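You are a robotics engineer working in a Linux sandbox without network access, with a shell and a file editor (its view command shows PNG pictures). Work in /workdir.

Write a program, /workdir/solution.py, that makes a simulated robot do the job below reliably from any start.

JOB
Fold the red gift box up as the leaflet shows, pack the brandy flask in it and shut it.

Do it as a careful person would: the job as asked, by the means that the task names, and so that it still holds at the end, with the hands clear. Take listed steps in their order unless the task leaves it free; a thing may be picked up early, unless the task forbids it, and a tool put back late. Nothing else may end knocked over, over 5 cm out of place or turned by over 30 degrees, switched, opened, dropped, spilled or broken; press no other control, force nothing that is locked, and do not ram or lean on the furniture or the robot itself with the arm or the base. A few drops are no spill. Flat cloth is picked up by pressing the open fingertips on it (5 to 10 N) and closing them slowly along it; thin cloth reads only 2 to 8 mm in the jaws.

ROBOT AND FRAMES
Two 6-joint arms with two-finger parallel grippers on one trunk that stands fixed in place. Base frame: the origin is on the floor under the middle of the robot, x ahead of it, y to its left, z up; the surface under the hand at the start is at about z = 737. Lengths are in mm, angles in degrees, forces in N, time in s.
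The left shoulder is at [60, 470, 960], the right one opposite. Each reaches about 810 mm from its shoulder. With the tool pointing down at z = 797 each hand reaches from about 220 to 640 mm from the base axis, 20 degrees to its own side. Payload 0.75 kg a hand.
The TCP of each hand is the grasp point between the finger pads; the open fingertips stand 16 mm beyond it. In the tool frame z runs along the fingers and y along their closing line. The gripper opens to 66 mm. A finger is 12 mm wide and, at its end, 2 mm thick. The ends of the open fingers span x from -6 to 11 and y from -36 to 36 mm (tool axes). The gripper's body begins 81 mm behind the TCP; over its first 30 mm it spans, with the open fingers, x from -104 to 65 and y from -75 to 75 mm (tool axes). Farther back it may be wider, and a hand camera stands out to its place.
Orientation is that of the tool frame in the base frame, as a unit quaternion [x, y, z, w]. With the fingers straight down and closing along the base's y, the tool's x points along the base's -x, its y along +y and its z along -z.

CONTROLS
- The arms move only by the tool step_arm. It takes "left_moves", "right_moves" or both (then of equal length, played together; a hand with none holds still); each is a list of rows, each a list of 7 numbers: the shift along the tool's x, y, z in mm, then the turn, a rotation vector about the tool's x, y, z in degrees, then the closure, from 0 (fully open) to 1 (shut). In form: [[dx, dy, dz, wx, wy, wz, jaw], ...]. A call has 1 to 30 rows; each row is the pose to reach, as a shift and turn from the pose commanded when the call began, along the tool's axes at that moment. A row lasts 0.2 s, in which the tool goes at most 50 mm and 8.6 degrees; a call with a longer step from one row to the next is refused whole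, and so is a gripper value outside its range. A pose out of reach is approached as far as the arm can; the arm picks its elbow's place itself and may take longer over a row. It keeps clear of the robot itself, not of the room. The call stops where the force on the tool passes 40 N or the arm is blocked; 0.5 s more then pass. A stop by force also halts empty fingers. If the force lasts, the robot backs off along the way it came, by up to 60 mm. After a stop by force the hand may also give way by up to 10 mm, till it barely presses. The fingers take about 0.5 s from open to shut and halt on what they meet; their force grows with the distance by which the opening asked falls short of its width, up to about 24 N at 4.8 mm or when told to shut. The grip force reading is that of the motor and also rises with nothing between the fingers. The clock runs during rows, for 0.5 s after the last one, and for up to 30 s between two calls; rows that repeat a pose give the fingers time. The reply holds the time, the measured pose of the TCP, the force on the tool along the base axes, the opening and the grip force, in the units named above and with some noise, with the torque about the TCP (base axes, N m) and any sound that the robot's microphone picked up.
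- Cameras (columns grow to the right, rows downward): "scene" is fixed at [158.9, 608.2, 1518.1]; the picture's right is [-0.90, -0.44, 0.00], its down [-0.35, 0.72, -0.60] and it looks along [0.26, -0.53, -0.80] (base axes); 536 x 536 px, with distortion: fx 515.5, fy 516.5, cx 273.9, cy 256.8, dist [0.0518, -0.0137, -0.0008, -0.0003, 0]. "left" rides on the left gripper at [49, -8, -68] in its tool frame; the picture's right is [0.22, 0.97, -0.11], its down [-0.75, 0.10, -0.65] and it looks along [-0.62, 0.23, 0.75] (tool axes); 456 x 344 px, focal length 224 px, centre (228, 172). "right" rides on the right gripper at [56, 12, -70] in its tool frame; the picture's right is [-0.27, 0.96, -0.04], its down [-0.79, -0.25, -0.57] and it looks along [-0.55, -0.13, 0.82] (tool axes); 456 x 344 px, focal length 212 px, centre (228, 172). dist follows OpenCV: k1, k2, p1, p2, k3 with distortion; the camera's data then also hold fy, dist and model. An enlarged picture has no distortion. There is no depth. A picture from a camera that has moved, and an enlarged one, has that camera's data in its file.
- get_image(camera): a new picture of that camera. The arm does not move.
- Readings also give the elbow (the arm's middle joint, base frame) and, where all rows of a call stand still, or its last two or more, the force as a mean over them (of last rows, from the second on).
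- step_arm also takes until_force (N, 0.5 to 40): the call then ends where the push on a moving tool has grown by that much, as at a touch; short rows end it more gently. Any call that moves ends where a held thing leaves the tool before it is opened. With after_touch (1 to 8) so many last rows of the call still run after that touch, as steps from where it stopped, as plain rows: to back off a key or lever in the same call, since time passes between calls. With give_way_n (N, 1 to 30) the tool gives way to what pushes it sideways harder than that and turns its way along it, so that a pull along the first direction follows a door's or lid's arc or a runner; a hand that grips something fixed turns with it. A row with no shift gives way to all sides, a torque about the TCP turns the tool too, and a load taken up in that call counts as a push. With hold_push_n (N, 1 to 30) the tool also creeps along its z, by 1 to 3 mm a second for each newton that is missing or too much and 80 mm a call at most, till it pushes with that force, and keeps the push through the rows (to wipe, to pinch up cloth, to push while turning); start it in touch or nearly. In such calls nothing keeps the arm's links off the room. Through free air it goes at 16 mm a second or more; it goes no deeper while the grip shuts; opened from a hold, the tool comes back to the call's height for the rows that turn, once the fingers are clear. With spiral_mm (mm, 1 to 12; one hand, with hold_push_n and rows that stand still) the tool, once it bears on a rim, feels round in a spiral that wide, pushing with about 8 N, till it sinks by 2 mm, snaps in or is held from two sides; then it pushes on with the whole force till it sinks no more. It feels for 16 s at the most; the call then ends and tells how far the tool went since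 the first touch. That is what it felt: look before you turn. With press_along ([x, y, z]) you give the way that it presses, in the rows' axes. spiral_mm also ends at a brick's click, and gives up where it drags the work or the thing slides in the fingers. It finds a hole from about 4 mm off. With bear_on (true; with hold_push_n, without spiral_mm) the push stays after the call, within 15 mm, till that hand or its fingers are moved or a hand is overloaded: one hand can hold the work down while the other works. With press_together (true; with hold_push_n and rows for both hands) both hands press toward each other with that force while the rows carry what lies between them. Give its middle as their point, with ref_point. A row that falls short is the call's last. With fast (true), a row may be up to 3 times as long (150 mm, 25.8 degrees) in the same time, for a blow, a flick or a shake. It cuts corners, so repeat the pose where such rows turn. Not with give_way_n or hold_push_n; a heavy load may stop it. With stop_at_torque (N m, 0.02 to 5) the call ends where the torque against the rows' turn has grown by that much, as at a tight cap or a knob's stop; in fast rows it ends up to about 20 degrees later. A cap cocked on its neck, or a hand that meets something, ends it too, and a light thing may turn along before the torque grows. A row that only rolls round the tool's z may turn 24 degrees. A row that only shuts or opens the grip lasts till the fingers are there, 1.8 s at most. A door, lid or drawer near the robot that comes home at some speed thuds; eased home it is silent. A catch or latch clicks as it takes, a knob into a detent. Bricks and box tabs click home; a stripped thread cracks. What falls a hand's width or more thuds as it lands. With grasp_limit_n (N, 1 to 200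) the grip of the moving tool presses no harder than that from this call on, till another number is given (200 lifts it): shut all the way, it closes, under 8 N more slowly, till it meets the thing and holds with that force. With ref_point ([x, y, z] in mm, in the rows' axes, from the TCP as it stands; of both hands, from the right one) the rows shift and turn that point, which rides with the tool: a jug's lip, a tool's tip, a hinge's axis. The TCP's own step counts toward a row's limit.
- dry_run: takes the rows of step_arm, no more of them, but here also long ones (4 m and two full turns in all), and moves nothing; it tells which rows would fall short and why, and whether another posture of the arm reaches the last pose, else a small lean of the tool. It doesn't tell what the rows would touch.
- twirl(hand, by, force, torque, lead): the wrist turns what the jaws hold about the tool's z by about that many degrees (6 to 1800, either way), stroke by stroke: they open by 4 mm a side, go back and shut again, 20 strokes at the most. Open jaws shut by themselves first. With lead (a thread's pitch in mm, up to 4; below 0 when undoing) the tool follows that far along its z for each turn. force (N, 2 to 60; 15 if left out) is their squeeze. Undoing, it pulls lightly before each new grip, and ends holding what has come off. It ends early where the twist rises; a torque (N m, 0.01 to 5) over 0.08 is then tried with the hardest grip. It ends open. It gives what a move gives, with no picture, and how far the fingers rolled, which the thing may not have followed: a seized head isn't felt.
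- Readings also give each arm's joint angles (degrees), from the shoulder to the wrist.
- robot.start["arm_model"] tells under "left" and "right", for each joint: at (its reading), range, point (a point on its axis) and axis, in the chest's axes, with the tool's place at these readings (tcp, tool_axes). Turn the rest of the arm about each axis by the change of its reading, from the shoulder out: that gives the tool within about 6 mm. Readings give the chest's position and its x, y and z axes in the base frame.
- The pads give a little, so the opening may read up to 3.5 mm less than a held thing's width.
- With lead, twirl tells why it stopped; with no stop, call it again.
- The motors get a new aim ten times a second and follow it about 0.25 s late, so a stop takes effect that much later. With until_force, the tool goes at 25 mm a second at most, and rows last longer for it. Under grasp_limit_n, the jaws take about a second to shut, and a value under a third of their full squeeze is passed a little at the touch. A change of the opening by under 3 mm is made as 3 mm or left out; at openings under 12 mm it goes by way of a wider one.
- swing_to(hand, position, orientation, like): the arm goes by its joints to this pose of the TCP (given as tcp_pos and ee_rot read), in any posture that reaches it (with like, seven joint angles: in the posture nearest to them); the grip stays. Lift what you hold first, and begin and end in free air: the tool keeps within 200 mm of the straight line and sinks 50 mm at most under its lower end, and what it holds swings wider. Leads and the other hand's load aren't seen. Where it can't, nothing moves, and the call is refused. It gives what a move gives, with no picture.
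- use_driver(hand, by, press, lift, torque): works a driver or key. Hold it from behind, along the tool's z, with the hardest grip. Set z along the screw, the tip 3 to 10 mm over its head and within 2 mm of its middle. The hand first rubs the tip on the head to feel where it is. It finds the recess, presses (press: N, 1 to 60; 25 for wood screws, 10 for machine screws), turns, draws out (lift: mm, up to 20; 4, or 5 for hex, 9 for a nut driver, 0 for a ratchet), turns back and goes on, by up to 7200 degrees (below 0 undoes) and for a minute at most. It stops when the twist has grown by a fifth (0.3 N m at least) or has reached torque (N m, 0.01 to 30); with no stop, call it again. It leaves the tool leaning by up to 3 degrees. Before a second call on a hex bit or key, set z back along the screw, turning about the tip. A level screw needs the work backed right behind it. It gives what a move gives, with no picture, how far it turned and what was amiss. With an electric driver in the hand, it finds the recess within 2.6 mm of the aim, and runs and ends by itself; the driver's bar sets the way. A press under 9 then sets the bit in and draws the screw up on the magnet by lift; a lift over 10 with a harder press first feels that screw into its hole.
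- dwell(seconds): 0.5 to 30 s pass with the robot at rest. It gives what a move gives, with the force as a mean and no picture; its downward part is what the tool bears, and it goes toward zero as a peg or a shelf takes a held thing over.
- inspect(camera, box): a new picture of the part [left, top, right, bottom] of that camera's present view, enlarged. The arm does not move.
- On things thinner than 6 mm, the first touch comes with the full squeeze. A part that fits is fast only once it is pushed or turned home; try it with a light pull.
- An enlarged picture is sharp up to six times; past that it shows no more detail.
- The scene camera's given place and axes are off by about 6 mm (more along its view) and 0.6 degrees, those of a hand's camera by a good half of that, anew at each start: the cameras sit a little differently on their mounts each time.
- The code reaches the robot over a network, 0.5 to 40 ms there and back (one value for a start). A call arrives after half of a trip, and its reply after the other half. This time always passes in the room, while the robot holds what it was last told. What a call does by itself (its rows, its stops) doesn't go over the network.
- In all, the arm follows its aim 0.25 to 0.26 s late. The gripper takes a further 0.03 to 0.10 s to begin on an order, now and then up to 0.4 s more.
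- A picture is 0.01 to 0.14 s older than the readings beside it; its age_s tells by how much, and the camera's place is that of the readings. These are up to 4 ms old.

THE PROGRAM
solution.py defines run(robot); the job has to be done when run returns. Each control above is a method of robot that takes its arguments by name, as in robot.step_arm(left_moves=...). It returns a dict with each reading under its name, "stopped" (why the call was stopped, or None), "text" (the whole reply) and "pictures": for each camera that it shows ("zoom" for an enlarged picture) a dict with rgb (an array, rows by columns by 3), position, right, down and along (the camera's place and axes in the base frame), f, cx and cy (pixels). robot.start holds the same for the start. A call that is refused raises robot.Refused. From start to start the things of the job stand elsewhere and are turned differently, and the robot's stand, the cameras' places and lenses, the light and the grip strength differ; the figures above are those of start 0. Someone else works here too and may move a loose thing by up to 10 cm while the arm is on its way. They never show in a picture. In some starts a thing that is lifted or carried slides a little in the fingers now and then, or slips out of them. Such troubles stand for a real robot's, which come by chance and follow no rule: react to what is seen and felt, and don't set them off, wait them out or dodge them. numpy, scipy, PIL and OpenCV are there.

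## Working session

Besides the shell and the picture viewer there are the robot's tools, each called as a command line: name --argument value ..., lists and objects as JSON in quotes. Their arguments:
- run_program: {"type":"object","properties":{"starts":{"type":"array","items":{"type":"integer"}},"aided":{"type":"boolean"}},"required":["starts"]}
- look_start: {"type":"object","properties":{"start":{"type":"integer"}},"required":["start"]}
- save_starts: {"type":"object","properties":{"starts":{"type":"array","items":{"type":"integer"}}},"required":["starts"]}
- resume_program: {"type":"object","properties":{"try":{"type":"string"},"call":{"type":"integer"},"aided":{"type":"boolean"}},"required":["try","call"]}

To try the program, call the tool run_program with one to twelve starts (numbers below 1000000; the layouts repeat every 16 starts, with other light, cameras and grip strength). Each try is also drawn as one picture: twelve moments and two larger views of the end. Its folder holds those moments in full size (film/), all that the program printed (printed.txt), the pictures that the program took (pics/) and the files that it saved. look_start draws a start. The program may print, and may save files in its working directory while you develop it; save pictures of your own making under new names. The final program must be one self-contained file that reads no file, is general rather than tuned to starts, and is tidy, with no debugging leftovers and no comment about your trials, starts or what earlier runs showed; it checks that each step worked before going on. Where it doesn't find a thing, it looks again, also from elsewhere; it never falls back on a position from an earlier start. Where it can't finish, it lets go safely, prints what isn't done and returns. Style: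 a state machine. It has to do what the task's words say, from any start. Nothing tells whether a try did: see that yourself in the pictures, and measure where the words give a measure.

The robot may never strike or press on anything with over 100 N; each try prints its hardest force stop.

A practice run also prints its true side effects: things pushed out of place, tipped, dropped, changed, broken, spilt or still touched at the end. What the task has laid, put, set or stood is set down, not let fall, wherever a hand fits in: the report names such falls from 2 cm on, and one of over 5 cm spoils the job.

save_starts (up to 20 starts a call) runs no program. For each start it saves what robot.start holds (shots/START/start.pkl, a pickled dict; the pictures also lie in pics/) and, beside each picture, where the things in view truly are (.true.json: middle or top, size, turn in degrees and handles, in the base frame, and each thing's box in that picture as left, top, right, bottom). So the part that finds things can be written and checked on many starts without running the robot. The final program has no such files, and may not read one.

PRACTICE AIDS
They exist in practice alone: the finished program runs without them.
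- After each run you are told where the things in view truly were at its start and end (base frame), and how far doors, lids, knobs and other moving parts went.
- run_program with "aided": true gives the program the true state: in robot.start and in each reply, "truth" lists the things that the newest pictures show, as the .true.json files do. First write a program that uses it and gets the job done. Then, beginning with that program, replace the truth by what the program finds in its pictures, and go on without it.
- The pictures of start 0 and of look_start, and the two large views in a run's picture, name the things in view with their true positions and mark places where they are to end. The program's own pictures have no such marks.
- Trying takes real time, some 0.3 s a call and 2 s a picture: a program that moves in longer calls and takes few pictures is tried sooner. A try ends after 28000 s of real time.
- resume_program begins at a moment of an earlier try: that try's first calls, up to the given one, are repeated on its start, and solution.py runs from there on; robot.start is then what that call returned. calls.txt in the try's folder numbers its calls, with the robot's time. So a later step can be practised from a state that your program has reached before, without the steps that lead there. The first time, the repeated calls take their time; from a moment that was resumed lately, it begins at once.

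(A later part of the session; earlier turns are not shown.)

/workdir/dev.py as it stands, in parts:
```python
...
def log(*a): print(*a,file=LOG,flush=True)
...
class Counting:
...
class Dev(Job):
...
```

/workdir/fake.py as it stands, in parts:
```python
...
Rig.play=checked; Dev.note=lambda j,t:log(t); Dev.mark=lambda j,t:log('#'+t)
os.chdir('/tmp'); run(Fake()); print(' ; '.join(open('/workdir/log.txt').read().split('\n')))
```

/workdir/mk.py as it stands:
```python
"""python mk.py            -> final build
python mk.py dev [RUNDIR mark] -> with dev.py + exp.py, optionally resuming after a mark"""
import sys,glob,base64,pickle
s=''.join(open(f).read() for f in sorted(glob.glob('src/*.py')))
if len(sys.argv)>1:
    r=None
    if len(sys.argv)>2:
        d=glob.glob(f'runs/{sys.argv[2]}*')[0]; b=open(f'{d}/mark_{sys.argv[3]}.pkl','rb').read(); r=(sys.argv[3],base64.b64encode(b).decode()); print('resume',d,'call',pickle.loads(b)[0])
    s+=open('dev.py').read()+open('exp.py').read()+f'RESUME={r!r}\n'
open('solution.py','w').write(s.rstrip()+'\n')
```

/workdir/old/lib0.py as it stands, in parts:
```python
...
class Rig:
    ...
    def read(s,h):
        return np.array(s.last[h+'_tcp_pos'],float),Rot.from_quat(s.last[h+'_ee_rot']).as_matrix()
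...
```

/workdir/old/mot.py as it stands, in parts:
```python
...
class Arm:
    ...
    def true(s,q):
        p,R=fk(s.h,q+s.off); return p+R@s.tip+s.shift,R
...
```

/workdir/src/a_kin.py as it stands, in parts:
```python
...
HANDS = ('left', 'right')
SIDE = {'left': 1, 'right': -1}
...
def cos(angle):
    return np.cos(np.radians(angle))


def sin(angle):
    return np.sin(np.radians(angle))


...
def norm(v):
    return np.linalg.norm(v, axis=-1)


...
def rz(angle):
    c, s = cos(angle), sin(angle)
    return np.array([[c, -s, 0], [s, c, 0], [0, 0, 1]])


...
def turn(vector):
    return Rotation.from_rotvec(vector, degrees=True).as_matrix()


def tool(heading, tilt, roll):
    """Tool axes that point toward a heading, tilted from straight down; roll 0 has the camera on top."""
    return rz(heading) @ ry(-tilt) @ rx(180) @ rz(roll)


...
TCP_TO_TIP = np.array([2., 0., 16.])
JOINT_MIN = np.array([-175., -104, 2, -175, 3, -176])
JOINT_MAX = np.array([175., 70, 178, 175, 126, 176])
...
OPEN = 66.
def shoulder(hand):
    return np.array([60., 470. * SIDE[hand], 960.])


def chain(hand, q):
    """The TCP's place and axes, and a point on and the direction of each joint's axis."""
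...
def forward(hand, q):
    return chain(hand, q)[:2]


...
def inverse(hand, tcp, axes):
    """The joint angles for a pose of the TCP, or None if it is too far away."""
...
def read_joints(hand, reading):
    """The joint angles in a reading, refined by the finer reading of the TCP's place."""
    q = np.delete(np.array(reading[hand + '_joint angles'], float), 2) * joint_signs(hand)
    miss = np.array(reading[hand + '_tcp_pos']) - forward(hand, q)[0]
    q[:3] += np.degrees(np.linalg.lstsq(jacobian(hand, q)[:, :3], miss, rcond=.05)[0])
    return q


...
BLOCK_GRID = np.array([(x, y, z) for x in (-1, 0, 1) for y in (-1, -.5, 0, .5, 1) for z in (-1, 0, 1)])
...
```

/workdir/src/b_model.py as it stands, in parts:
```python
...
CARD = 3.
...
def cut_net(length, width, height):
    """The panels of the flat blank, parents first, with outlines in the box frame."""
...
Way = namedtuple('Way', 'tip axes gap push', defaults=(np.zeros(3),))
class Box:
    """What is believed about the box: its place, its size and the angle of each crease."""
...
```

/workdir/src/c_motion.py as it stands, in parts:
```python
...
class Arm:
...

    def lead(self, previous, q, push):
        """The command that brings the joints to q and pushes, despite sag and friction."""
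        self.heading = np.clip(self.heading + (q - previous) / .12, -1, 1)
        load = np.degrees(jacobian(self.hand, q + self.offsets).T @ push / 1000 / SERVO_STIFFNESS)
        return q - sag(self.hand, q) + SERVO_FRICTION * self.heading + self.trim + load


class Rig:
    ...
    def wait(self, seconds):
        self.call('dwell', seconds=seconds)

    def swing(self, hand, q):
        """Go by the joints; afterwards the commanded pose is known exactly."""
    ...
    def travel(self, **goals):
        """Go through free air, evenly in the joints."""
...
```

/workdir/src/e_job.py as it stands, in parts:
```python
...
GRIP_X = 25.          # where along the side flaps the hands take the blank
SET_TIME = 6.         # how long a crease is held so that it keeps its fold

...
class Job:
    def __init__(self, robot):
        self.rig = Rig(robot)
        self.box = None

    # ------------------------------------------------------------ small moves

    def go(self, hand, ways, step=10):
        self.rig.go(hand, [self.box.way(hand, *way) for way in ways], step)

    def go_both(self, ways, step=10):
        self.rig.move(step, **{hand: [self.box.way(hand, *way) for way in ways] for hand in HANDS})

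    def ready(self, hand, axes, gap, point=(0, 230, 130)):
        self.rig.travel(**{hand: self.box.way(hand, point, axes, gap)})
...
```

```bash
cd /workdir && cat t3.py | head -90; echo ------; cat t4.py | head -70; ls runs/004_start1 runs/004_start1/pics | head -60
```

```text
from vis0 import *
out={}
for s in (1,14):
    rec,z,T=pickle.load(open(f'runs/004_start{s}/cal.pkl','rb'))
    b=T[0]; B=np.r_[b['centre'][:2],b['foot_top_z'][1],{1:-14.1,14:1.3}[s]]; dims=np.r_[b['size'][:2],{1:45.2,14:53.5}[s]]
    x,n,m,P,sd=fit_cam(z,B,dims,B[:3]); print('scene',x,n,m)
    im=cv2.resize(z['rgb'][...,::-1],None,fx=2,fy=2,interpolation=cv2.INTER_CUBIC)
    for u in project(moved(z,x,B[:3]),P): cv2.circle(im,(int(u[0]*2+1),int(u[1]*2+1)),1,(255,0,0),-1)
    cv2.imwrite('dbg/a.png',im[150:900])
    for d in rec:
        if 'pic' in d:
            h=d['h'];p,R=pose(h,d['r']);x,n,m,P,sd=fit_cam(d['pic'],B,dims,p)
            out.setdefault((s,h),[]).append((joints(h,d['r']),np.sign(d['qc']-d['q0']),x[:6],n,m,sd))
            if s==1 and h=='left': print(joints(h,d['r']).round().astype(int),x[:6],R.T@x[3:6],n,round(m,2))
pickle.dump(out,open('dbg/calfit.pkl','wb'))
------
from kin import *
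np.set_printoptions(precision=2,suppress=True,linewidth=200)
out=pickle.load(open('dbg/calfit.pkl','rb'))
def grav(h,a):
    p,R,o,ax=chain(h,a); g=np.array([0,0,-1.])
    vs=[(o[2]-o[1])/300,(o[3]-o[2])/300,R[:,2],R[:,0]]
    G=np.array([[np.cross(v,g)@ax[j] for v in vs] for j in range(6)]); G[2:,0]=0; G[3:,1]=0
    return G@[4.5,1.9,0.5,-0.04]
for (s,h),D in out.items():
    D=[d for d in D if d[3]>50 and d[4]<.4]; G=[grav(h,d[0]) for d in D]
    for name,use in (('off+cam',[0,1]),('+sag',[0,1,2]),('+gsign',[0,1,2,3]),('+base',[0,1,2,5]),('all',[0,1,2,3,4,5])):
        def res(y):
            x=np.zeros((6,6)); x[use]=y.reshape(-1,6); o=[]
            for (q,sg,e,n,m,sd),g in zip(D,G):
                p,R=fk(h,q); pt,Rt=fk(h,q+x[0]+x[2]*g*[1,.2,.5,2,2,5]+x[3]*np.tanh(g/.02)+x[4]*sg)
                pt=pt+Rt@x[1,:3]+x[5,:3]*3; Rt=Rt@Rot.from_rotvec(x[1,3:],degrees=True).as_matrix()
                o.append(np.r_[pt-p,Rot.from_matrix(Rt@R.T).as_rotvec(degrees=True)]-e)
            return np.array(o)
        r=least_squares(lambda y:np.r_[(res(y)*[1,1,1,3,3,3]).ravel(),y*.3],np.zeros(6*len(use)),loss='soft_l1')
        print(s,h,name,len(D),'res',res(r.x).std(0))
        if name=='+base': print(r.x.reshape(-1,6))
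runs/004_start1:
cal.pkl
calls.txt
film
film.png
pics
printed.txt
solution.py

runs/004_start1/pics:
000_left.json
000_left.png
000_right.json
000_right.png
000_scene.json
000_scene.png
003_zoom.json
003_zoom.png
006_left.json
006_left.png
009_left.json
009_left.png
012_left.json
012_left.png
015_left.json
015_left.png
019_left.json
019_left.png
024_left.json
024_left.png
026_left.json
026_left.png
031_left.json
031_left.png
035_left.json
035_left.png
040_left.json
040_left.png
044_left.json
044_left.png
049_left.json
049_left.png
053_left.json
053_left.png
056_left.json
056_left.png
060_left.json
060_left.png
067_left.json
067_left.png
072_left.json
072_left.png
077_left.json
077_left.png
079_left.json
079_left.png
084_left.json
084_left.png
086_left.json
086_left.png
```

```bash
cd /workdir && cat > mont.py <<'E'
import sys,cv2,numpy as np
def mont(files,cols,w,out='dbg/m.png'):
    ims=[]
    for f in files:
        im=cv2.imread(f) if isinstance(f,str) else f
        k=w/im.shape[1]; im=cv2.resize(im,None,fx=k,fy=k,interpolation=cv2.INTER_AREA if k<1 else cv2.INTER_CUBIC)
        if isinstance(f,str): cv2.putText(im,f.split('/')[-3][-7:]+'/'+f.split('/')[-1][:5],(3,13),0,.45,(255,0,0),1)
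        ims.append(im)
    h=max(i.shape[0] for i in ims); ims=[np.pad(i,((0,h-i.shape[0]),(0,w-i.shape[1]),(0,0))) for i in ims]; ims+=[ims[0]*0]*(-len(ims)%cols)
    cv2.imwrite(out,np.vstack([np.hstack(ims[i:i+cols]) for i in range(0,len(ims),cols)]))
if __name__=='__main__': mont(sys.argv[3:],int(sys.argv[1]),int(sys.argv[2]))
E
python mont.py 4 400 $(for s in 0 1 2 3 4 5 6 7; do echo shots/$s/pics/000_left.png shots/$s/pics/000_right.png; done); ls shots/0/pics; cat shots/0/pics/000_left.json; python - <<'E'
import pickle
s=pickle.load(open('/workdir/shots/0/start.pkl','rb')); print(s.keys()); print({k:(v if k!='rgb' else v.shape) for k,v in s['pictures']['left'].items()}); print({k:(v if k!='rgb' else v.shape) for k,v in s['pictures']['scene'].items()})
for i in range(16):
    s=pickle.load(open(f'/workdir/shots/{i}/start.pkl','rb')); print(i,s['left_tcp_pos'],s['right_tcp_pos'],s['pictures']['scene']['position'],[ (round(s['pictures'][h]['f']),s['pictures'][h]['rgb'].shape[:2], 'dist' in s['pictures'][h]) for h in ('left','right','scene')])
E
```

```text
000_left.json
000_left.png
000_left.true.json
000_right.json
000_right.png
000_right.true.json
000_scene.json
000_scene.png
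000_scene.true.json
{"position": [284.1, 310.3, 1065.1], "right": [-0.2171, 0.9678, 0.1272], "down": [0.7614, 0.0863, 0.6426], "along": [0.611, 0.2363, -0.7556], "f": 224.4, "cx": 228.0, "cy": 172.0, "age_s": 0.097}dict_keys(['stopped', 'text', 'time_s', 'left_tcp_pos', 'left_ee_rot', 'left_ft_force', 'left_ft_torque', 'left_finger_gap', 'left_gripper_force', 'left_joint angles', 'left_elbow', 'right_tcp_pos', 'right_ee_rot', 'right_ft_force', 'right_ft_torque', 'right_finger_gap', 'right_gripper_force', 'right_joint angles', 'right_elbow', 'chest position', 'chest axes', 'pictures', 'arm_model'])
{'position': array([ 284.1,  310.3, 1065.1]), 'right': array([-0.2171,  0.9678,  0.1272]), 'down': array([0.7614, 0.0863, 0.6426]), 'along': array([ 0.611 ,  0.2363, -0.7556]), 'f': 224.4, 'cx': 228.0, 'cy': 172.0, 'age_s': 0.097, 'rgb': (344, 456, 3)}
{'position': array([ 158.9,  608.2, 1518.1]), 'right': array([-0.897, -0.442,  0.   ]), 'down': array([-0.355 ,  0.7206, -0.5956]), 'along': array([ 0.2632, -0.5343, -0.8033]), 'f': 515.5, 'cx': 273.9, 'cy': 256.8, 'fy': 516.5, 'dist': array([ 0.0518, -0.0137, -0.0008, -0.0003,  0.    ]), 'model': 'radial', 'age_s': 0.105, 'rgb': (536, 536, 3)}
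0 [332.0, 319.5, 996.0] [286.1, -16.1, 1043.1] [ 158.9  608.2 1518.1] [(224, (344, 456), False), (212, (344, 456), False), (516, (536, 536), True)]
1 [340.0, 95.5, 1013.1] [430.3, -357.4, 1038.3] [  35.4 -452.3 1588.3] [(193, (344, 456), False), (200, (344, 456), False), (642, (536, 536), True)]
2 [334.1, 251.7, 1056.2] [283.6, -53.3, 1030.2] [  35.6  982.8 1706.9] [(190, (344, 456), False), (195, (344, 456), False), (730, (536, 536), True)]
3 [376.2, 378.1, 1071.2] [286.0, 6.6, 943.5] [  72.2  731.3 1465.5] [(222, (344, 456), False), (198, (344, 456), False), (738, (536, 536), True)]
4 [363.8, 205.0, 979.2] [321.4, -145.4, 996.4] [ 304.2  686.8 1474. ] [(200, (344, 456), False), (199, (344, 456), False), (626, (536, 536), True)]
5 [416.3, 338.0, 989.7] [371.6, -652.9, 973.2] [  32.6 -740.6 1672.9] [(211, (344, 456), False), (199, (344, 456), False), (545, (536, 536), True)]
6 [333.9, 302.9, 1039.6] [343.6, -74.2, 1000.5] [ -82.5 -468.8 1806.7] [(190, (344, 456), False), (213, (344, 456), False), (723, (536, 536), True)]
7 [287.2, 28.6, 1057.2] [456.3, -369.8, 985.4] [ 330.4  812.1 1345.6] [(228, (344, 456), False), (187, (344, 456), False), (506, (536, 536), True)]
8 [388.7, 269.3, 997.4] [285.4, -28.4, 940.3] [  40.1 -412.1 1590.9] [(213, (344, 456), False), (232, (344, 456), False), (676, (536, 536), True)]
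9 [440.9, 336.8, 1006.8] [286.4, -18.8, 1002.4] [-356.7 -423.8 1723.3] [(196, (344, 456), False), (188, (344, 456), False), (716, (536, 536), True)]
10 [358.6, 215.1, 1056.0] [326.2, -133.7, 1056.3] [  36.3  973.4 1614.4] [(230, (344, 456), False), (218, (344, 456), False), (716, (536, 536), True)]
11 [444.6, 353.5, 1019.5] [284.8, -38.9, 1052.4] [ 403.   837.6 1376. ] [(232, (344, 456), False), (214, (344, 456), False), (470, (536, 536), True)]
12 [385.1, 243.9, 1010.1] [340.5, -87.3, 971.3] [ 261.4  563.5 1574.5] [(222, (344, 456), False), (206, (344, 456), False), (506, (536, 536), True)]
13 [330.7, 256.5, 1067.5] [332.4, -118.1, 975.9] [ 175.8  757.9 1316.6] [(194, (344, 456), False), (190, (344, 456), False), (525, (536, 536), True)]
14 [365.1, 204.3, 1025.1] [269.0, -104.7, 1061.5] [ 193.7 -593.6 1403.1] [(207, (344, 456), False), (229, (344, 456), False), (715, (536, 536), True)]
15 [352.3, 223.4, 981.2] [345.0, -67.6, 992.8] [ -56.9 1288.2 1794.7] [(188, (344, 456), False), (192, (344, 456), False), (738, (536, 536), True)]
```

View /workdir/dbg/m.png

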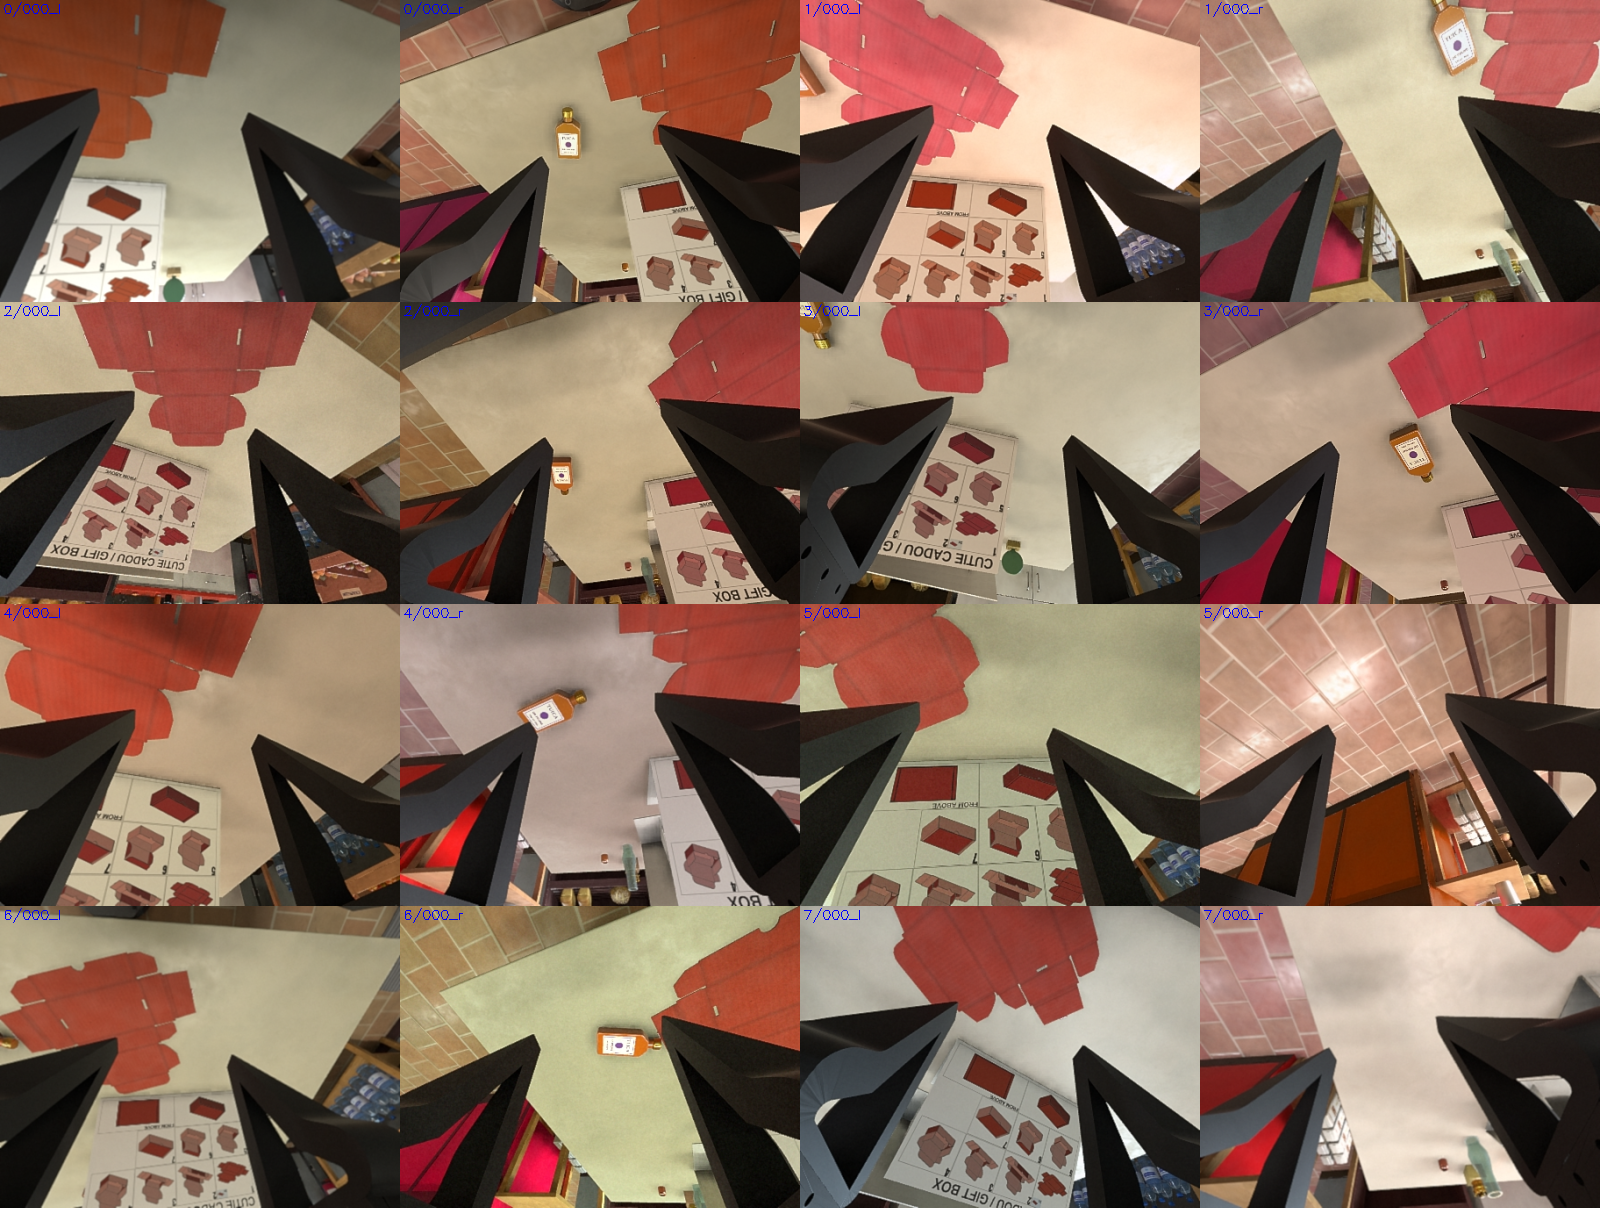

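```bash
cd /workdir && ls runs/06[0-4]*/pics | head -40; python mont.py 3 520 runs/004_start1/pics/0{06,19,35,49,67,84}_left.png; cat runs/064_start1/calls.txt | tail -3
```

```text
runs/060_start1/pics:
292_zoom.json
292_zoom.png
312_zoom.json
312_zoom.png
327_zoom.json
327_zoom.png
329_zoom.json
329_zoom.png

runs/061_start1/pics:
292_zoom.json
292_zoom.png
312_zoom.json
312_zoom.png
327_zoom.json
327_zoom.png
329_zoom.json
329_zoom.png

runs/062_start1/pics:
292_zoom.json
292_zoom.png
311_zoom.json
311_zoom.png
322_zoom.json
322_zoom.png
328_zoom.json
328_zoom.png
331_zoom.json
331_zoom.png
344_zoom.json
344_zoom.png

runs/063_start1/pics:
292_zoom.json
292_zoom.png
312_zoom.json
312_zoom.png
324_zoom.json
309 764.9 s step_arm
310 764.9 s inspect
311 795.5 s dwell
```

View /workdir/dbg/m.png

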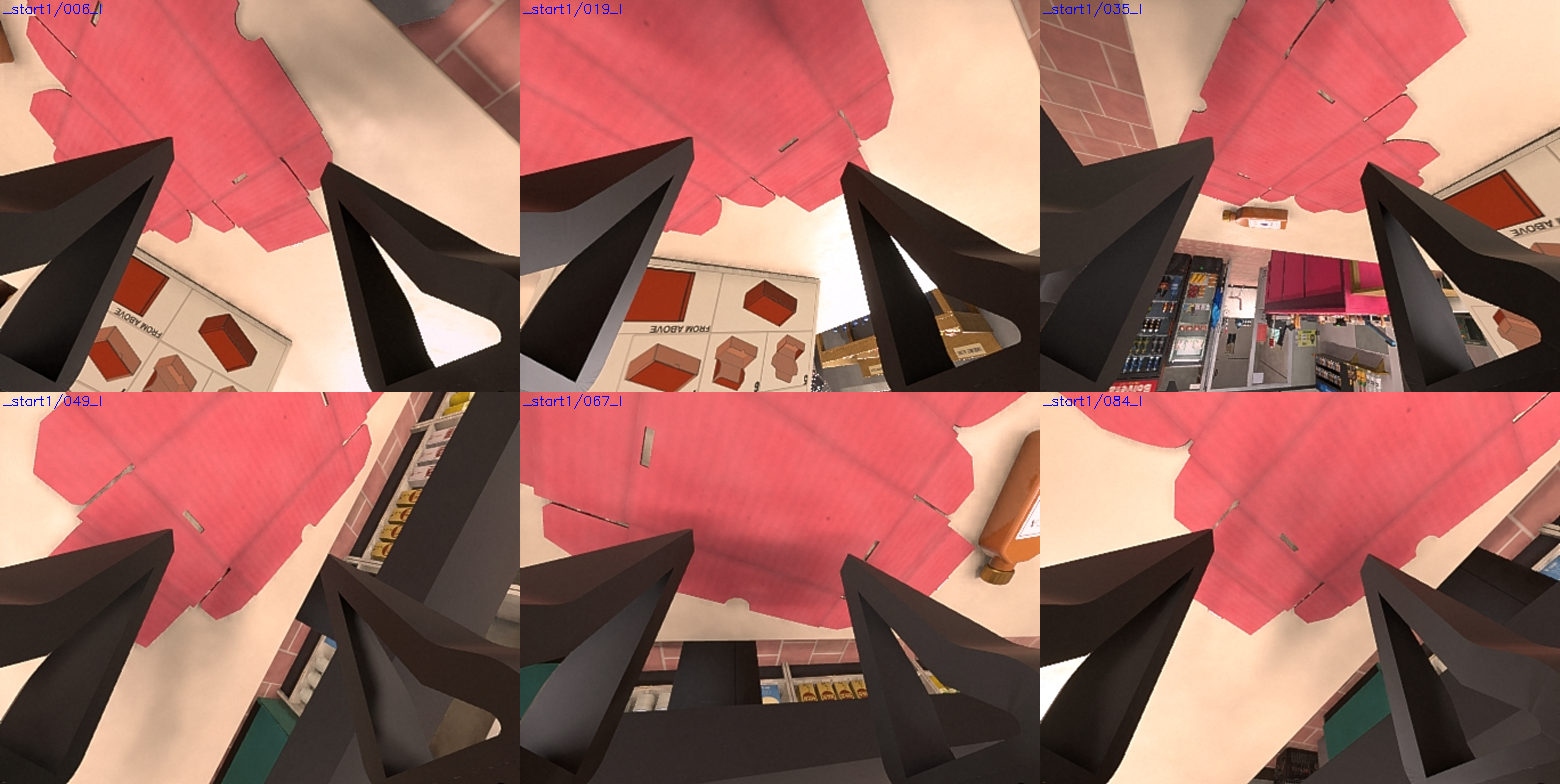

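```bash
cd /workdir && cat runs/004_start1/pics/003_zoom.json; echo; cat runs/063_start1/pics/292_zoom.json; echo; python - <<'E'
import cv2,json,pickle,numpy as np
for f in ('runs/004_start1/pics/003_zoom.png','runs/063_start1/pics/292_zoom.png'): print(cv2.imread(f).shape)
T=json.load(open('shots/0/pics/000_scene.true.json'))
T=T if isinstance(T,list) else T.get('things',T)
for t in T:
    if 'gift box ' not in t['name']: print(t)
for s in range(16):
    D={}
    for c in ('scene','left','right'):
        T=json.load(open(f'shots/{s}/pics/000_{c}.true.json')); T=T if isinstance(T,list) else T['things']
        for t in T: D[t['name']]=t
    for n,t in D.items():
        if 'leaf' in n: print(s,t['centre'],t['size'],t['yaw'],t.get('tilt'),t.get('foot_top_z'),[m for m in D if 'gift box' not in m and 'leaf' not in m and 'flask' not in m])
E
```

```text
{"position": [35.4, -452.3, 1588.3], "right": [0.7103, -0.7039, 0.0], "down": [-0.544, -0.5489, -0.6346], "along": [0.4467, 0.4508, -0.7728], "f": 1048.5, "cx": 293.7, "cy": 166.4, "age_s": 0.088}
{"position": [35.4, -452.3, 1588.3], "right": [0.7103, -0.7039, 0.0], "down": [-0.544, -0.5489, -0.6346], "along": [0.4467, 0.4508, -0.7728], "f": 1528.1, "cx": 411.0, "cy": 133.8, "age_s": 0.099}
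(536, 536, 3)
(536, 536, 3)
{'name': 'red gift box', 'centre': [340.0, 188.0, 739.0], 'size': [191.0, 107.0, 3.0], 'yaw': -91.0, 'tilt': 0, 'foot_top_z': [737.0, 740.0], 'box': [233, 263, 340, 375]}
{'name': 'brandy flask', 'centre': [429.0, -128.0, 750.0], 'size': [127.0, 54.0, 25.0], 'yaw': 159.0, 'tilt': 0, 'foot_top_z': [737.0, 762.0]}
5 [680.0, 387.0, 880.0] [420.0, 193.0, 265.0] -75.0 0 [748.0, 1013.0] []
```

```bash
cd /workdir && ls mont.py && cat > t10.py <<'E'
import json,pickle,glob
for f in ('a_kin','b_model'): exec(open(f'src/{f}.py').read())
np.set_printoptions(precision=2,suppress=True,linewidth=200)
def truth(s):
    D={}
    for c in ('scene','left','right'):
        T=json.load(open(f'shots/{s}/pics/000_{c}.true.json')); T=T if isinstance(T,list) else T['things']
        for t in T: D[t['name']]=t
    return D
for s in sorted(int(p.split('/')[1]) for p in glob.glob('shots/*')):
    S=pickle.load(open(f'shots/{s}/start.pkl','rb')); b=truth(s)['red gift box']; o=[]
    for c in ('left','right','scene'):
        p=S['pictures'][c]; im=cv2.GaussianBlur(p['rgb'].astype('float32'),(0,0),1)
        def col(P):
            P=np.array(P,float)@rz(b['yaw']+90).T+b['centre']-p['position']; z=P@p['along']; u=(p['cx']+p['f']*(P@p['right'])/z).astype(int); v=(p['cy']+p['f']*(P@p['down'])/z).astype(int)
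            k=(z>0)&(u>=0)&(v>=0)&(u<im.shape[1])&(v<im.shape[0]); C=im[v[k],u[k]]; C=C[C.max(1)>70]
            return np.median(C,0) if len(C)>10 else np.zeros(3)
        r=col([(x,y,0) for x in range(-60,170,8) for y in range(-60,60,8)]); t=col([(x,y*k,0) for x in range(100,240,8) for y in range(190,260,8) for k in(1,-1)])
        red=lambda r:(r[0]-r[1])/(r[0]+r[1]+20)
        o.append(f"{r.astype(int)} {red(r):.2f} t{int(t[1])} {red(t):.2f}")
    print(s,' | '.join(o))
E
python t10.py
```

```text
mont.py
0 [125  59  30] 0.33 t158 0.01 | [157  64  34] 0.39 t155 0.04 | [164  72  53] 0.36 t168 0.05
1 [216  88  93] 0.39 t211 0.09 | [198  98  95] 0.31 t215 0.02 | [202  94 102] 0.34 t208 0.04
2 [161  71  61] 0.35 t181 0.04 | [162  62  56] 0.41 t175 0.06 | [156  55  47] 0.44 t152 0.09
3 [170  63  60] 0.42 t170 0.04 | [173  53  62] 0.49 t153 0.07 | [166  56  64] 0.45 t163 0.05
4 [178  69  47] 0.41 t159 0.07 | [161  63  50] 0.40 t156 0.06 | [168  78  56] 0.34 t187 0.03
5 [175  78  60] 0.35 t166 0.01 | [0 0 0] 0.00 t0 0.00 | [187  76  66] 0.39 t178 0.05
6 [163  72  51] 0.36 t178 0.02 | [176  74  48] 0.38 t195 0.00 | [166  83  48] 0.31 t199 -0.02
7 [145  60  51] 0.38 t165 0.01 | [0 0 0] 0.00 t0 0.00 | [169  64  60] 0.41 t175 0.06
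8 [149  65  52] 0.36 t162 0.08 | [168  78  62] 0.34 t168 0.07 | [149  63  56] 0.37 t162 0.05
9 [229  93 105] 0.40 t122 -0.04 | [230  76  89] 0.47 t188 0.03 | [213  81 104] 0.42 t193 -0.00
10 [137  54  61] 0.39 t134 0.00 | [147  67  72] 0.34 t0 0.00 | [154  63  71] 0.39 t146 0.04
11 [212  84  73] 0.40 t200 0.06 | [245  95  91] 0.41 t245 0.02 | [211  78  72] 0.43 t200 0.06
12 [166  72  66] 0.36 t207 0.07 | [157  67  63] 0.37 t210 0.05 | [173  70  57] 0.39 t199 0.11
13 [171  67  49] 0.40 t168 0.01 | [177  74  47] 0.38 t179 0.01 | [246  86  58] 0.46 t213 0.06
14 [174  73  72] 0.38 t175 0.03 | [152  70  67] 0.34 t167 0.00 | [170  61  64] 0.43 t173 0.05
15 [182  74  71] 0.39 t206 0.01 | [168  78  77] 0.34 t184 0.01 | [191  81  93] 0.37 t207 0.01
16 [240 105 111] 0.37 t210 0.04 | [218  94  97] 0.37 t188 0.06 | [219  92  98] 0.38 t197 0.03
17 [141  50  36] 0.43 t205 0.02 | [147  47  42] 0.47 t164 0.06 | [152  52  40] 0.44 t160 0.03
18 [142  66  39] 0.33 t163 0.01 | [127  61  42] 0.32 t150 0.02 | [133  51  38] 0.40 t144 0.04
19 [218  64  73] 0.51 t165 0.04 | [190  61  77] 0.47 t156 0.04 | [209  69  64] 0.47 t171 0.04
22 [202  87  65] 0.37 t214 0.04 | [213  91  80] 0.38 t215 0.02 | [193  80  72] 0.38 t198 0.06
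23 [185  74  78] 0.39 t174 -0.03 | [0 0 0] 0.00 t0 0.00 | [193  60  80] 0.48 t156 0.06
28 [182  76  79] 0.38 t164 0.04 | [171  73  88] 0.37 t151 0.04 | [164  66  70] 0.39 t154 0.02
33 [221  85  60] 0.42 t184 0.06 | [230 111  66] 0.33 t197 0.01 | [223 102  69] 0.35 t171 0.05
38 [150  72  51] 0.32 t210 -0.00 | [157  75  59] 0.32 t208 0.04 | [165  79  62] 0.33 t241 -0.01
44 [213  97  64] 0.35 t190 0.05 | [230 112  85] 0.33 t218 0.04 | [203  98  71] 0.33 t193 0.04
49 [151  60  61] 0.39 t173 0.06 | [158  71  70] 0.35 t188 0.06 | [148  78  77] 0.28 t144 -0.02
65 [199  78  83] 0.41 t181 0.08 | [171  74  82] 0.37 t162 0.08 | [153  65  60] 0.37 t144 0.09
```

```bash
cd /workdir && cat > src/d_vision.py <<'E'


# ---------------------------------------------------------------- seeing

CELL = 5.
TABLE_X, TABLE_Y = np.meshgrid(np.arange(0, 900, CELL), np.arange(-650, 650, CELL), indexing='ij')
TABLE_Z = 740.
USUAL_SIZE = (185., 102., 50.)
RED = .2


def redness(rgb):
    return (rgb[..., 0] - rgb[..., 1]) / (rgb[..., 0] + rgb[..., 1] + 20)


def table_points(z):
    return np.dstack([TABLE_X, TABLE_Y, np.full(TABLE_X.shape, z)])


class View:
    """A picture with the best knowledge of where it was taken from."""

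    def __init__(self, picture, camera, joints=None):
        self.camera, self.joints = camera, joints
        self.rgb = cv2.GaussianBlur(picture['rgb'].astype(np.float32), (0, 0), .7)
        self.told = np.array(picture['position']), np.column_stack([picture[key] for key in ('right', 'down', 'along')])
        self.position, self.axes = self.told
        self.focal, self.centre = picture['f'], np.array([picture['cx'], picture['cy']]) - .5
        self.dark = .4 * np.percentile(self.rgb[::4, ::4, 0], 90)

    def project(self, points):
        local = (points - self.position) @ self.axes
        return self.centre + self.focal * local[..., :2] / np.maximum(local[..., 2:], .01)

    def colours(self, pixels):
        """The colours at these pixels; black outside the picture."""
        where = [pixels[..., 1], pixels[..., 0]]
        return np.stack([map_coordinates(self.rgb[..., i], where, order=1) for i in range(3)], -1)

    def evidence(self, points):
        """1 where the points look red, -1 where they look pale, 0 where they are dark or out of sight."""
        rgb = self.colours(self.project(points))
        return np.clip((redness(rgb) - RED) / .1, -1, 1) * (rgb[..., 0] > self.dark)


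def find_blank(views, z=TABLE_Z, size=USUAL_SIZE):
    """Search the whole table for the flat blank; also tell what share of it was seen."""
    seen = np.clip(sum(view.evidence(table_points(z + CARD)) for view in views), -1, 1).astype(np.float32)
    outlines = [np.array(panel.outline) for panel in cut_net(*size).values()]
    found = []
    for yaw in range(-180, 180, 3):
        shape = np.zeros((121, 121), np.float32)
        for outline in outlines:
            cv2.fillPoly(shape, [np.int32((outline @ rz(yaw)[:2, :2].T / CELL + 60)[:, ::-1] * 16)], 1, shift=4)
        pattern = 2 * shape - cv2.dilate(shape, np.ones((9, 9)))
        score = cv2.filter2D(seen, -1, pattern / np.abs(pattern).sum(), borderType=cv2.BORDER_CONSTANT)
        found.append((score.max(), TABLE_X.flat[score.argmax()], TABLE_Y.flat[score.argmax()], yaw))
    share, x, y, yaw = max(found)
    return Box([x, y, z], yaw, size), share
E
cat > lib.py <<'E'
import json,pickle,glob,time,sys
for f in sorted(glob.glob('/workdir/src/*.py')): exec(open(f).read())
from mont import mont
np.set_printoptions(precision=1,suppress=True,linewidth=200)
def truth(s):
    D={}
    for c in ('scene','left','right'):
        T=json.load(open(f'shots/{s}/pics/000_{c}.true.json')); T=T if isinstance(T,list) else T['things']
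        for t in T: D[t['name']]=t
    return D
E
cat > t10.py <<'E'
exec(open('lib.py').read())
for s in sorted(int(p.split('/')[1]) for p in glob.glob('shots/*')):
    S=pickle.load(open(f'shots/{s}/start.pkl','rb')); b=truth(s)['red gift box']; t=time.time()
    B,sh=find_blank([View(p,c) for c,p in S['pictures'].items()])
    print(s,B.origin[:2]-b['centre'][:2],B.yaw-b['yaw']-90,round(sh,2),end=' ; ')
print(time.time()-t)
E
python t10.py
```

```text
0 [-10.   7.] -2.0 0.79 ; 1 [ -1. -12.] -4.0 0.83 ; 2 [-9. -9.] 2.0 0.74 ; 3 [-1. -3.] 0.0 0.77 ; 4 [ 1. -8.] 0.0 0.84 ; 5 [10. -1.] 0.0 0.8 ; 6 [-10.  -2.] 2.0 0.62 ; 7 [-6.  9.] 0.0 0.71 ; 8 [ 8. -7.] 3.0 0.69 ; 9 [ 4. -8.] 2.0 0.84 ; 10 [-10.  -1.] 0.0 0.8 ; 11 [ 2. -1.] -2.0 0.84 ; 12 [-10.  11.] -1.0 0.8 ; 13 [-10. -26.] 1.0 0.93 ; 14 [-1.  8.] 2.0 0.84 ; 15 [  5. -11.] 2.0 0.81 ; 16 [ 0. -3.] -2.0 0.87 ; 17 [  4. -22.] -1.0 0.76 ; 18 [ 1. -4.] -1.0 0.79 ; 19 [ 9. -8.] -3.0 0.71 ; 22 [-15.   8.] -1.0 0.8 ; 23 [-11.  19.] -3.0 0.61 ; 28 [-5. 11.] -1.0 0.89 ; 33 [  4. -17.] -1.0 0.79 ; 38 [-20.   7.] -1.0 0.76 ; 44 [-5.  6.] -1.0 0.86 ; 49 [ 9. -7.] -1.0 0.73 ; 65 [ 4. -7.] -1.0 0.8 ; 0.33810973167419434
```

```bash
cd /workdir && cp src/e_job.py old/e_job_pre_vision.py && python - <<'E'
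s=open('src/e_job.py').read()
s=s.replace('''    # ------------------------------------------------------------ small moves
''','''    # ------------------------------------------------------------ looking

    def picture(self, camera, points=None):
        """A new view; given some points, it is enlarged on them."""
        box = None if points is None else self.eyes[camera].frame(self.rig.joints(camera) if camera in HANDS else None, points)
        if box is None:
            picture = self.rig.call('get_image', camera=camera)['pictures'][camera]
        else:
            picture = self.rig.call('inspect', camera=camera, box=box)['pictures']['zoom']
        return self.eyes[camera].view(picture, self.rig.joints(camera) if camera in HANDS else None)

    def viewpoint(self, hand, target, heading, tilt, roll, distance):
        """A pose from which the hand's camera sees the target past the fingers, kept over the near part of the table."""
        side = SIDE[hand]
        spot = target * [1, side, 1] - distance * tool(heading, tilt, 0)[:, 2]
        spot = np.clip(spot, [260, -20, TABLE_Z + 200], [380, 420, TABLE_Z + 400]) * [1, side, 1]
        eye = self.eyes[hand]
        axes = tool(side * heading, tilt, side * roll)
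        axes = Rotation.align_vectors([target - spot], [axes @ eye.sight])[0].as_matrix() @ axes
        return Way(spot + axes @ (TCP_TO_TIP - eye.mount[0]), axes, OPEN)

    def rest(self, *hands):
        self.rig.travel(**{hand: Way(*self.rig.arms[hand].pose(RESTING * [SIDE[hand], 1, 1, 1, 1, 1]), OPEN)
                           for hand in hands})

    def tour(self, hand):
        """Pictures of the blank and the table from many postures of one arm."""
        middle = self.box.origin + rz(self.box.yaw) @ [40, 0, 0]
        own_side = np.array([380., 230. * SIDE[hand], TABLE_Z])
        views = []
        for target, stations in ((own_side, TABLE_STATIONS), (middle, BLANK_STATIONS)):
            for station in stations:
                way = self.viewpoint(hand, target, *station)
                if self.rig.arms[hand].ease(way) > 0:
                    self.rig.travel(**{hand: way})
                    self.rig.wait(.5)
                    views.append(self.picture(hand))
        self.rest(hand)
        return views

    # ------------------------------------------------------------ small moves
''')
s=s.replace('''        self.box = None
''','''        self.eyes = {camera: Eye(camera, robot.start, self.rig.arms.get(camera)) for camera in (*HANDS, 'scene')}
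        self.box = None
''')
s=s.replace('''SET_TIME = 6. ''','''RESTING = np.array([-15., -15, 105, 0, 90, 0])
# heading, tilt, roll and distance of the camera's line of sight
TABLE_STATIONS = ((0, 15, 0, 400), (-90, 15, 0, 400))
BLANK_STATIONS = ((-90, 5, -40, 330), (-100, 30, 0, 240), (-80, 50, 0, 340), (-110, 50, 50, 320), (-60, 35, 60, 300),
                  (-90, 5, 90, 220), (-90, 30, 90, 380), (-90, 55, 100, 350), (-100, 50, 180, 320), (-70, 25, 160, 260))
SET_TIME = 6. ''')
open('src/e_job.py','w').write(s)
s=open('src/c_motion.py').read()
s=s.replace('''    def lead(self,''','''    def ease(self, way):
        """How far a pose is from the arm's limits; below zero it is to be avoided."""
        q = inverse(self.hand, way.tip - way.axes @ TCP_TO_TIP - self.shift, way.axes)
        if q is None:
            return -np.inf
        stretch = norm(chain(self.hand, q)[2][3] - shoulder(self.hand))
        q = q - self.offsets
        return min((q - JOINT_MIN).min() - 5, (JOINT_MAX - q).min() - 3, (540 - stretch) / 3)

    def lead(self,''')
open('src/c_motion.py','w').write(s)
s=open('src/d_vision.py').read()
a=s.index('class View'); b=s.index('    def project')
s=s[:a]+'''def picture_pose(picture):
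    return np.array(picture['position']), np.column_stack([picture[key] for key in ('right', 'down', 'along')])


class Eye:
    """A camera on an arm or in the room, with the error of its stated place."""

    def __init__(self, name, start, arm):
        self.arm = arm
        self.error = np.zeros(6)
        picture = start['pictures'][name]
        joints = read_joints(name, start) if arm else None
        self.first = self.view(picture, joints)
        self.mount = self.first.mount
        self.sight = self.mount[1] @ [0, -sin(22), cos(22)]

    def pose(self, joints, mount):
        position, axes = mount[0] + self.error[:3], turn(self.error[3:]) @ mount[1]
        if self.arm is None:
            return position, axes
        tip, hand_axes = self.arm.pose(joints)
        return tip + hand_axes @ (position - TCP_TO_TIP), hand_axes @ axes

    def view(self, picture, joints):
        position, axes = picture_pose(picture)
        if self.arm:
            tcp, hand_axes = forward(self.arm.hand, joints)
            position, axes = (position - tcp) @ hand_axes, hand_axes.T @ axes
        return View(picture, self, joints, (position, axes))

    def frame(self, joints, points):
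        """The part of the whole picture that shows the points, or None if they are out of sight."""
        position, axes = self.pose(joints, self.mount)
        local = (points - position) @ axes
        pixels = self.first.centre + self.first.focal * local[:, :2] / np.maximum(local[:, 2:], 1)
        size = self.first.rgb.shape[1::-1]
        low, high = np.clip([pixels.min(0) - 12, pixels.max(0) + 12], 0, size)
        return np.r_[low, high].astype(int).tolist() if (high - low).min() > 30 else None


class View:
    """A picture with the best knowledge of where it was taken from."""

    def __init__(self, picture, eye, joints, mount):
        self.eye, self.joints, self.mount = eye, joints, mount
        self.rgb = cv2.GaussianBlur(picture['rgb'].astype(np.float32), (0, 0), .7)
        self.focal, self.centre = picture['f'], np.array([picture['cx'], picture['cy']]) - .5
        self.dark = .4 * np.percentile(self.rgb[::4, ::4, 0], 90)
        self.locate()

    def locate(self):
        self.position, self.axes = self.eye.pose(self.joints, self.mount)

'''+s[b:]
open('src/d_vision.py','w').write(s.rstrip()+'\n\n\n')
E
cp dev.py old/dev_pre_vision.py; cp exp.py old/exp_pre_vision.py
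cat > exp.py <<'E'
def run(robot):
    j=Dev(Counting(robot)); rec=[]; T={}
    call=j.rig.call
    def rcall(name,**a):
        r=call(name,**a)
        for t in r.get('truth',[]): T[t['name']]=t
        if name in('get_image','inspect'):
            c=a['camera']; rec.append((c,list(r['pictures'].values())[0],j.rig.joints(c) if c in HANDS else None))
        return r
    j.rig.call=rcall
    try:
        for h in HANDS: j.rig.swing(h,RESTING*[SIDE[h],1,1,1,1,1])
        j.box,sh=find_blank([e.first for e in j.eyes.values()])
        j.picture('scene',np.array([(x,y,740.) for x in (150,700) for y in (-400,450)]))
        for h in HANDS: log(h,len(j.tour(h)))
        f=T.get('brandy flask',{'centre':[400,-200,750]})
        for st in ((-90,10,90,200),(-90,35,0,250)):
            j.rig.travel(right=j.viewpoint('right',np.array(f['centre']),*st)); j.rig.wait(.5); j.picture('right',f['centre']+BLOCK_GRID*[70,70,12])
    except Exception: log(traceback.format_exc())
    pickle.dump((robot.start,rec,T),open('rec.pkl','wb'))
E
sed -i "s/os.chdir('\/tmp'); run(Fake())/Rig.wait=lambda g,t:None\nos.chdir('\/tmp'); run(Fake())/" fake.py; python mk.py dev && python fake.py
```

```text
left 10 ; !! {'rreach': -1} ; right 12 ; 
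```

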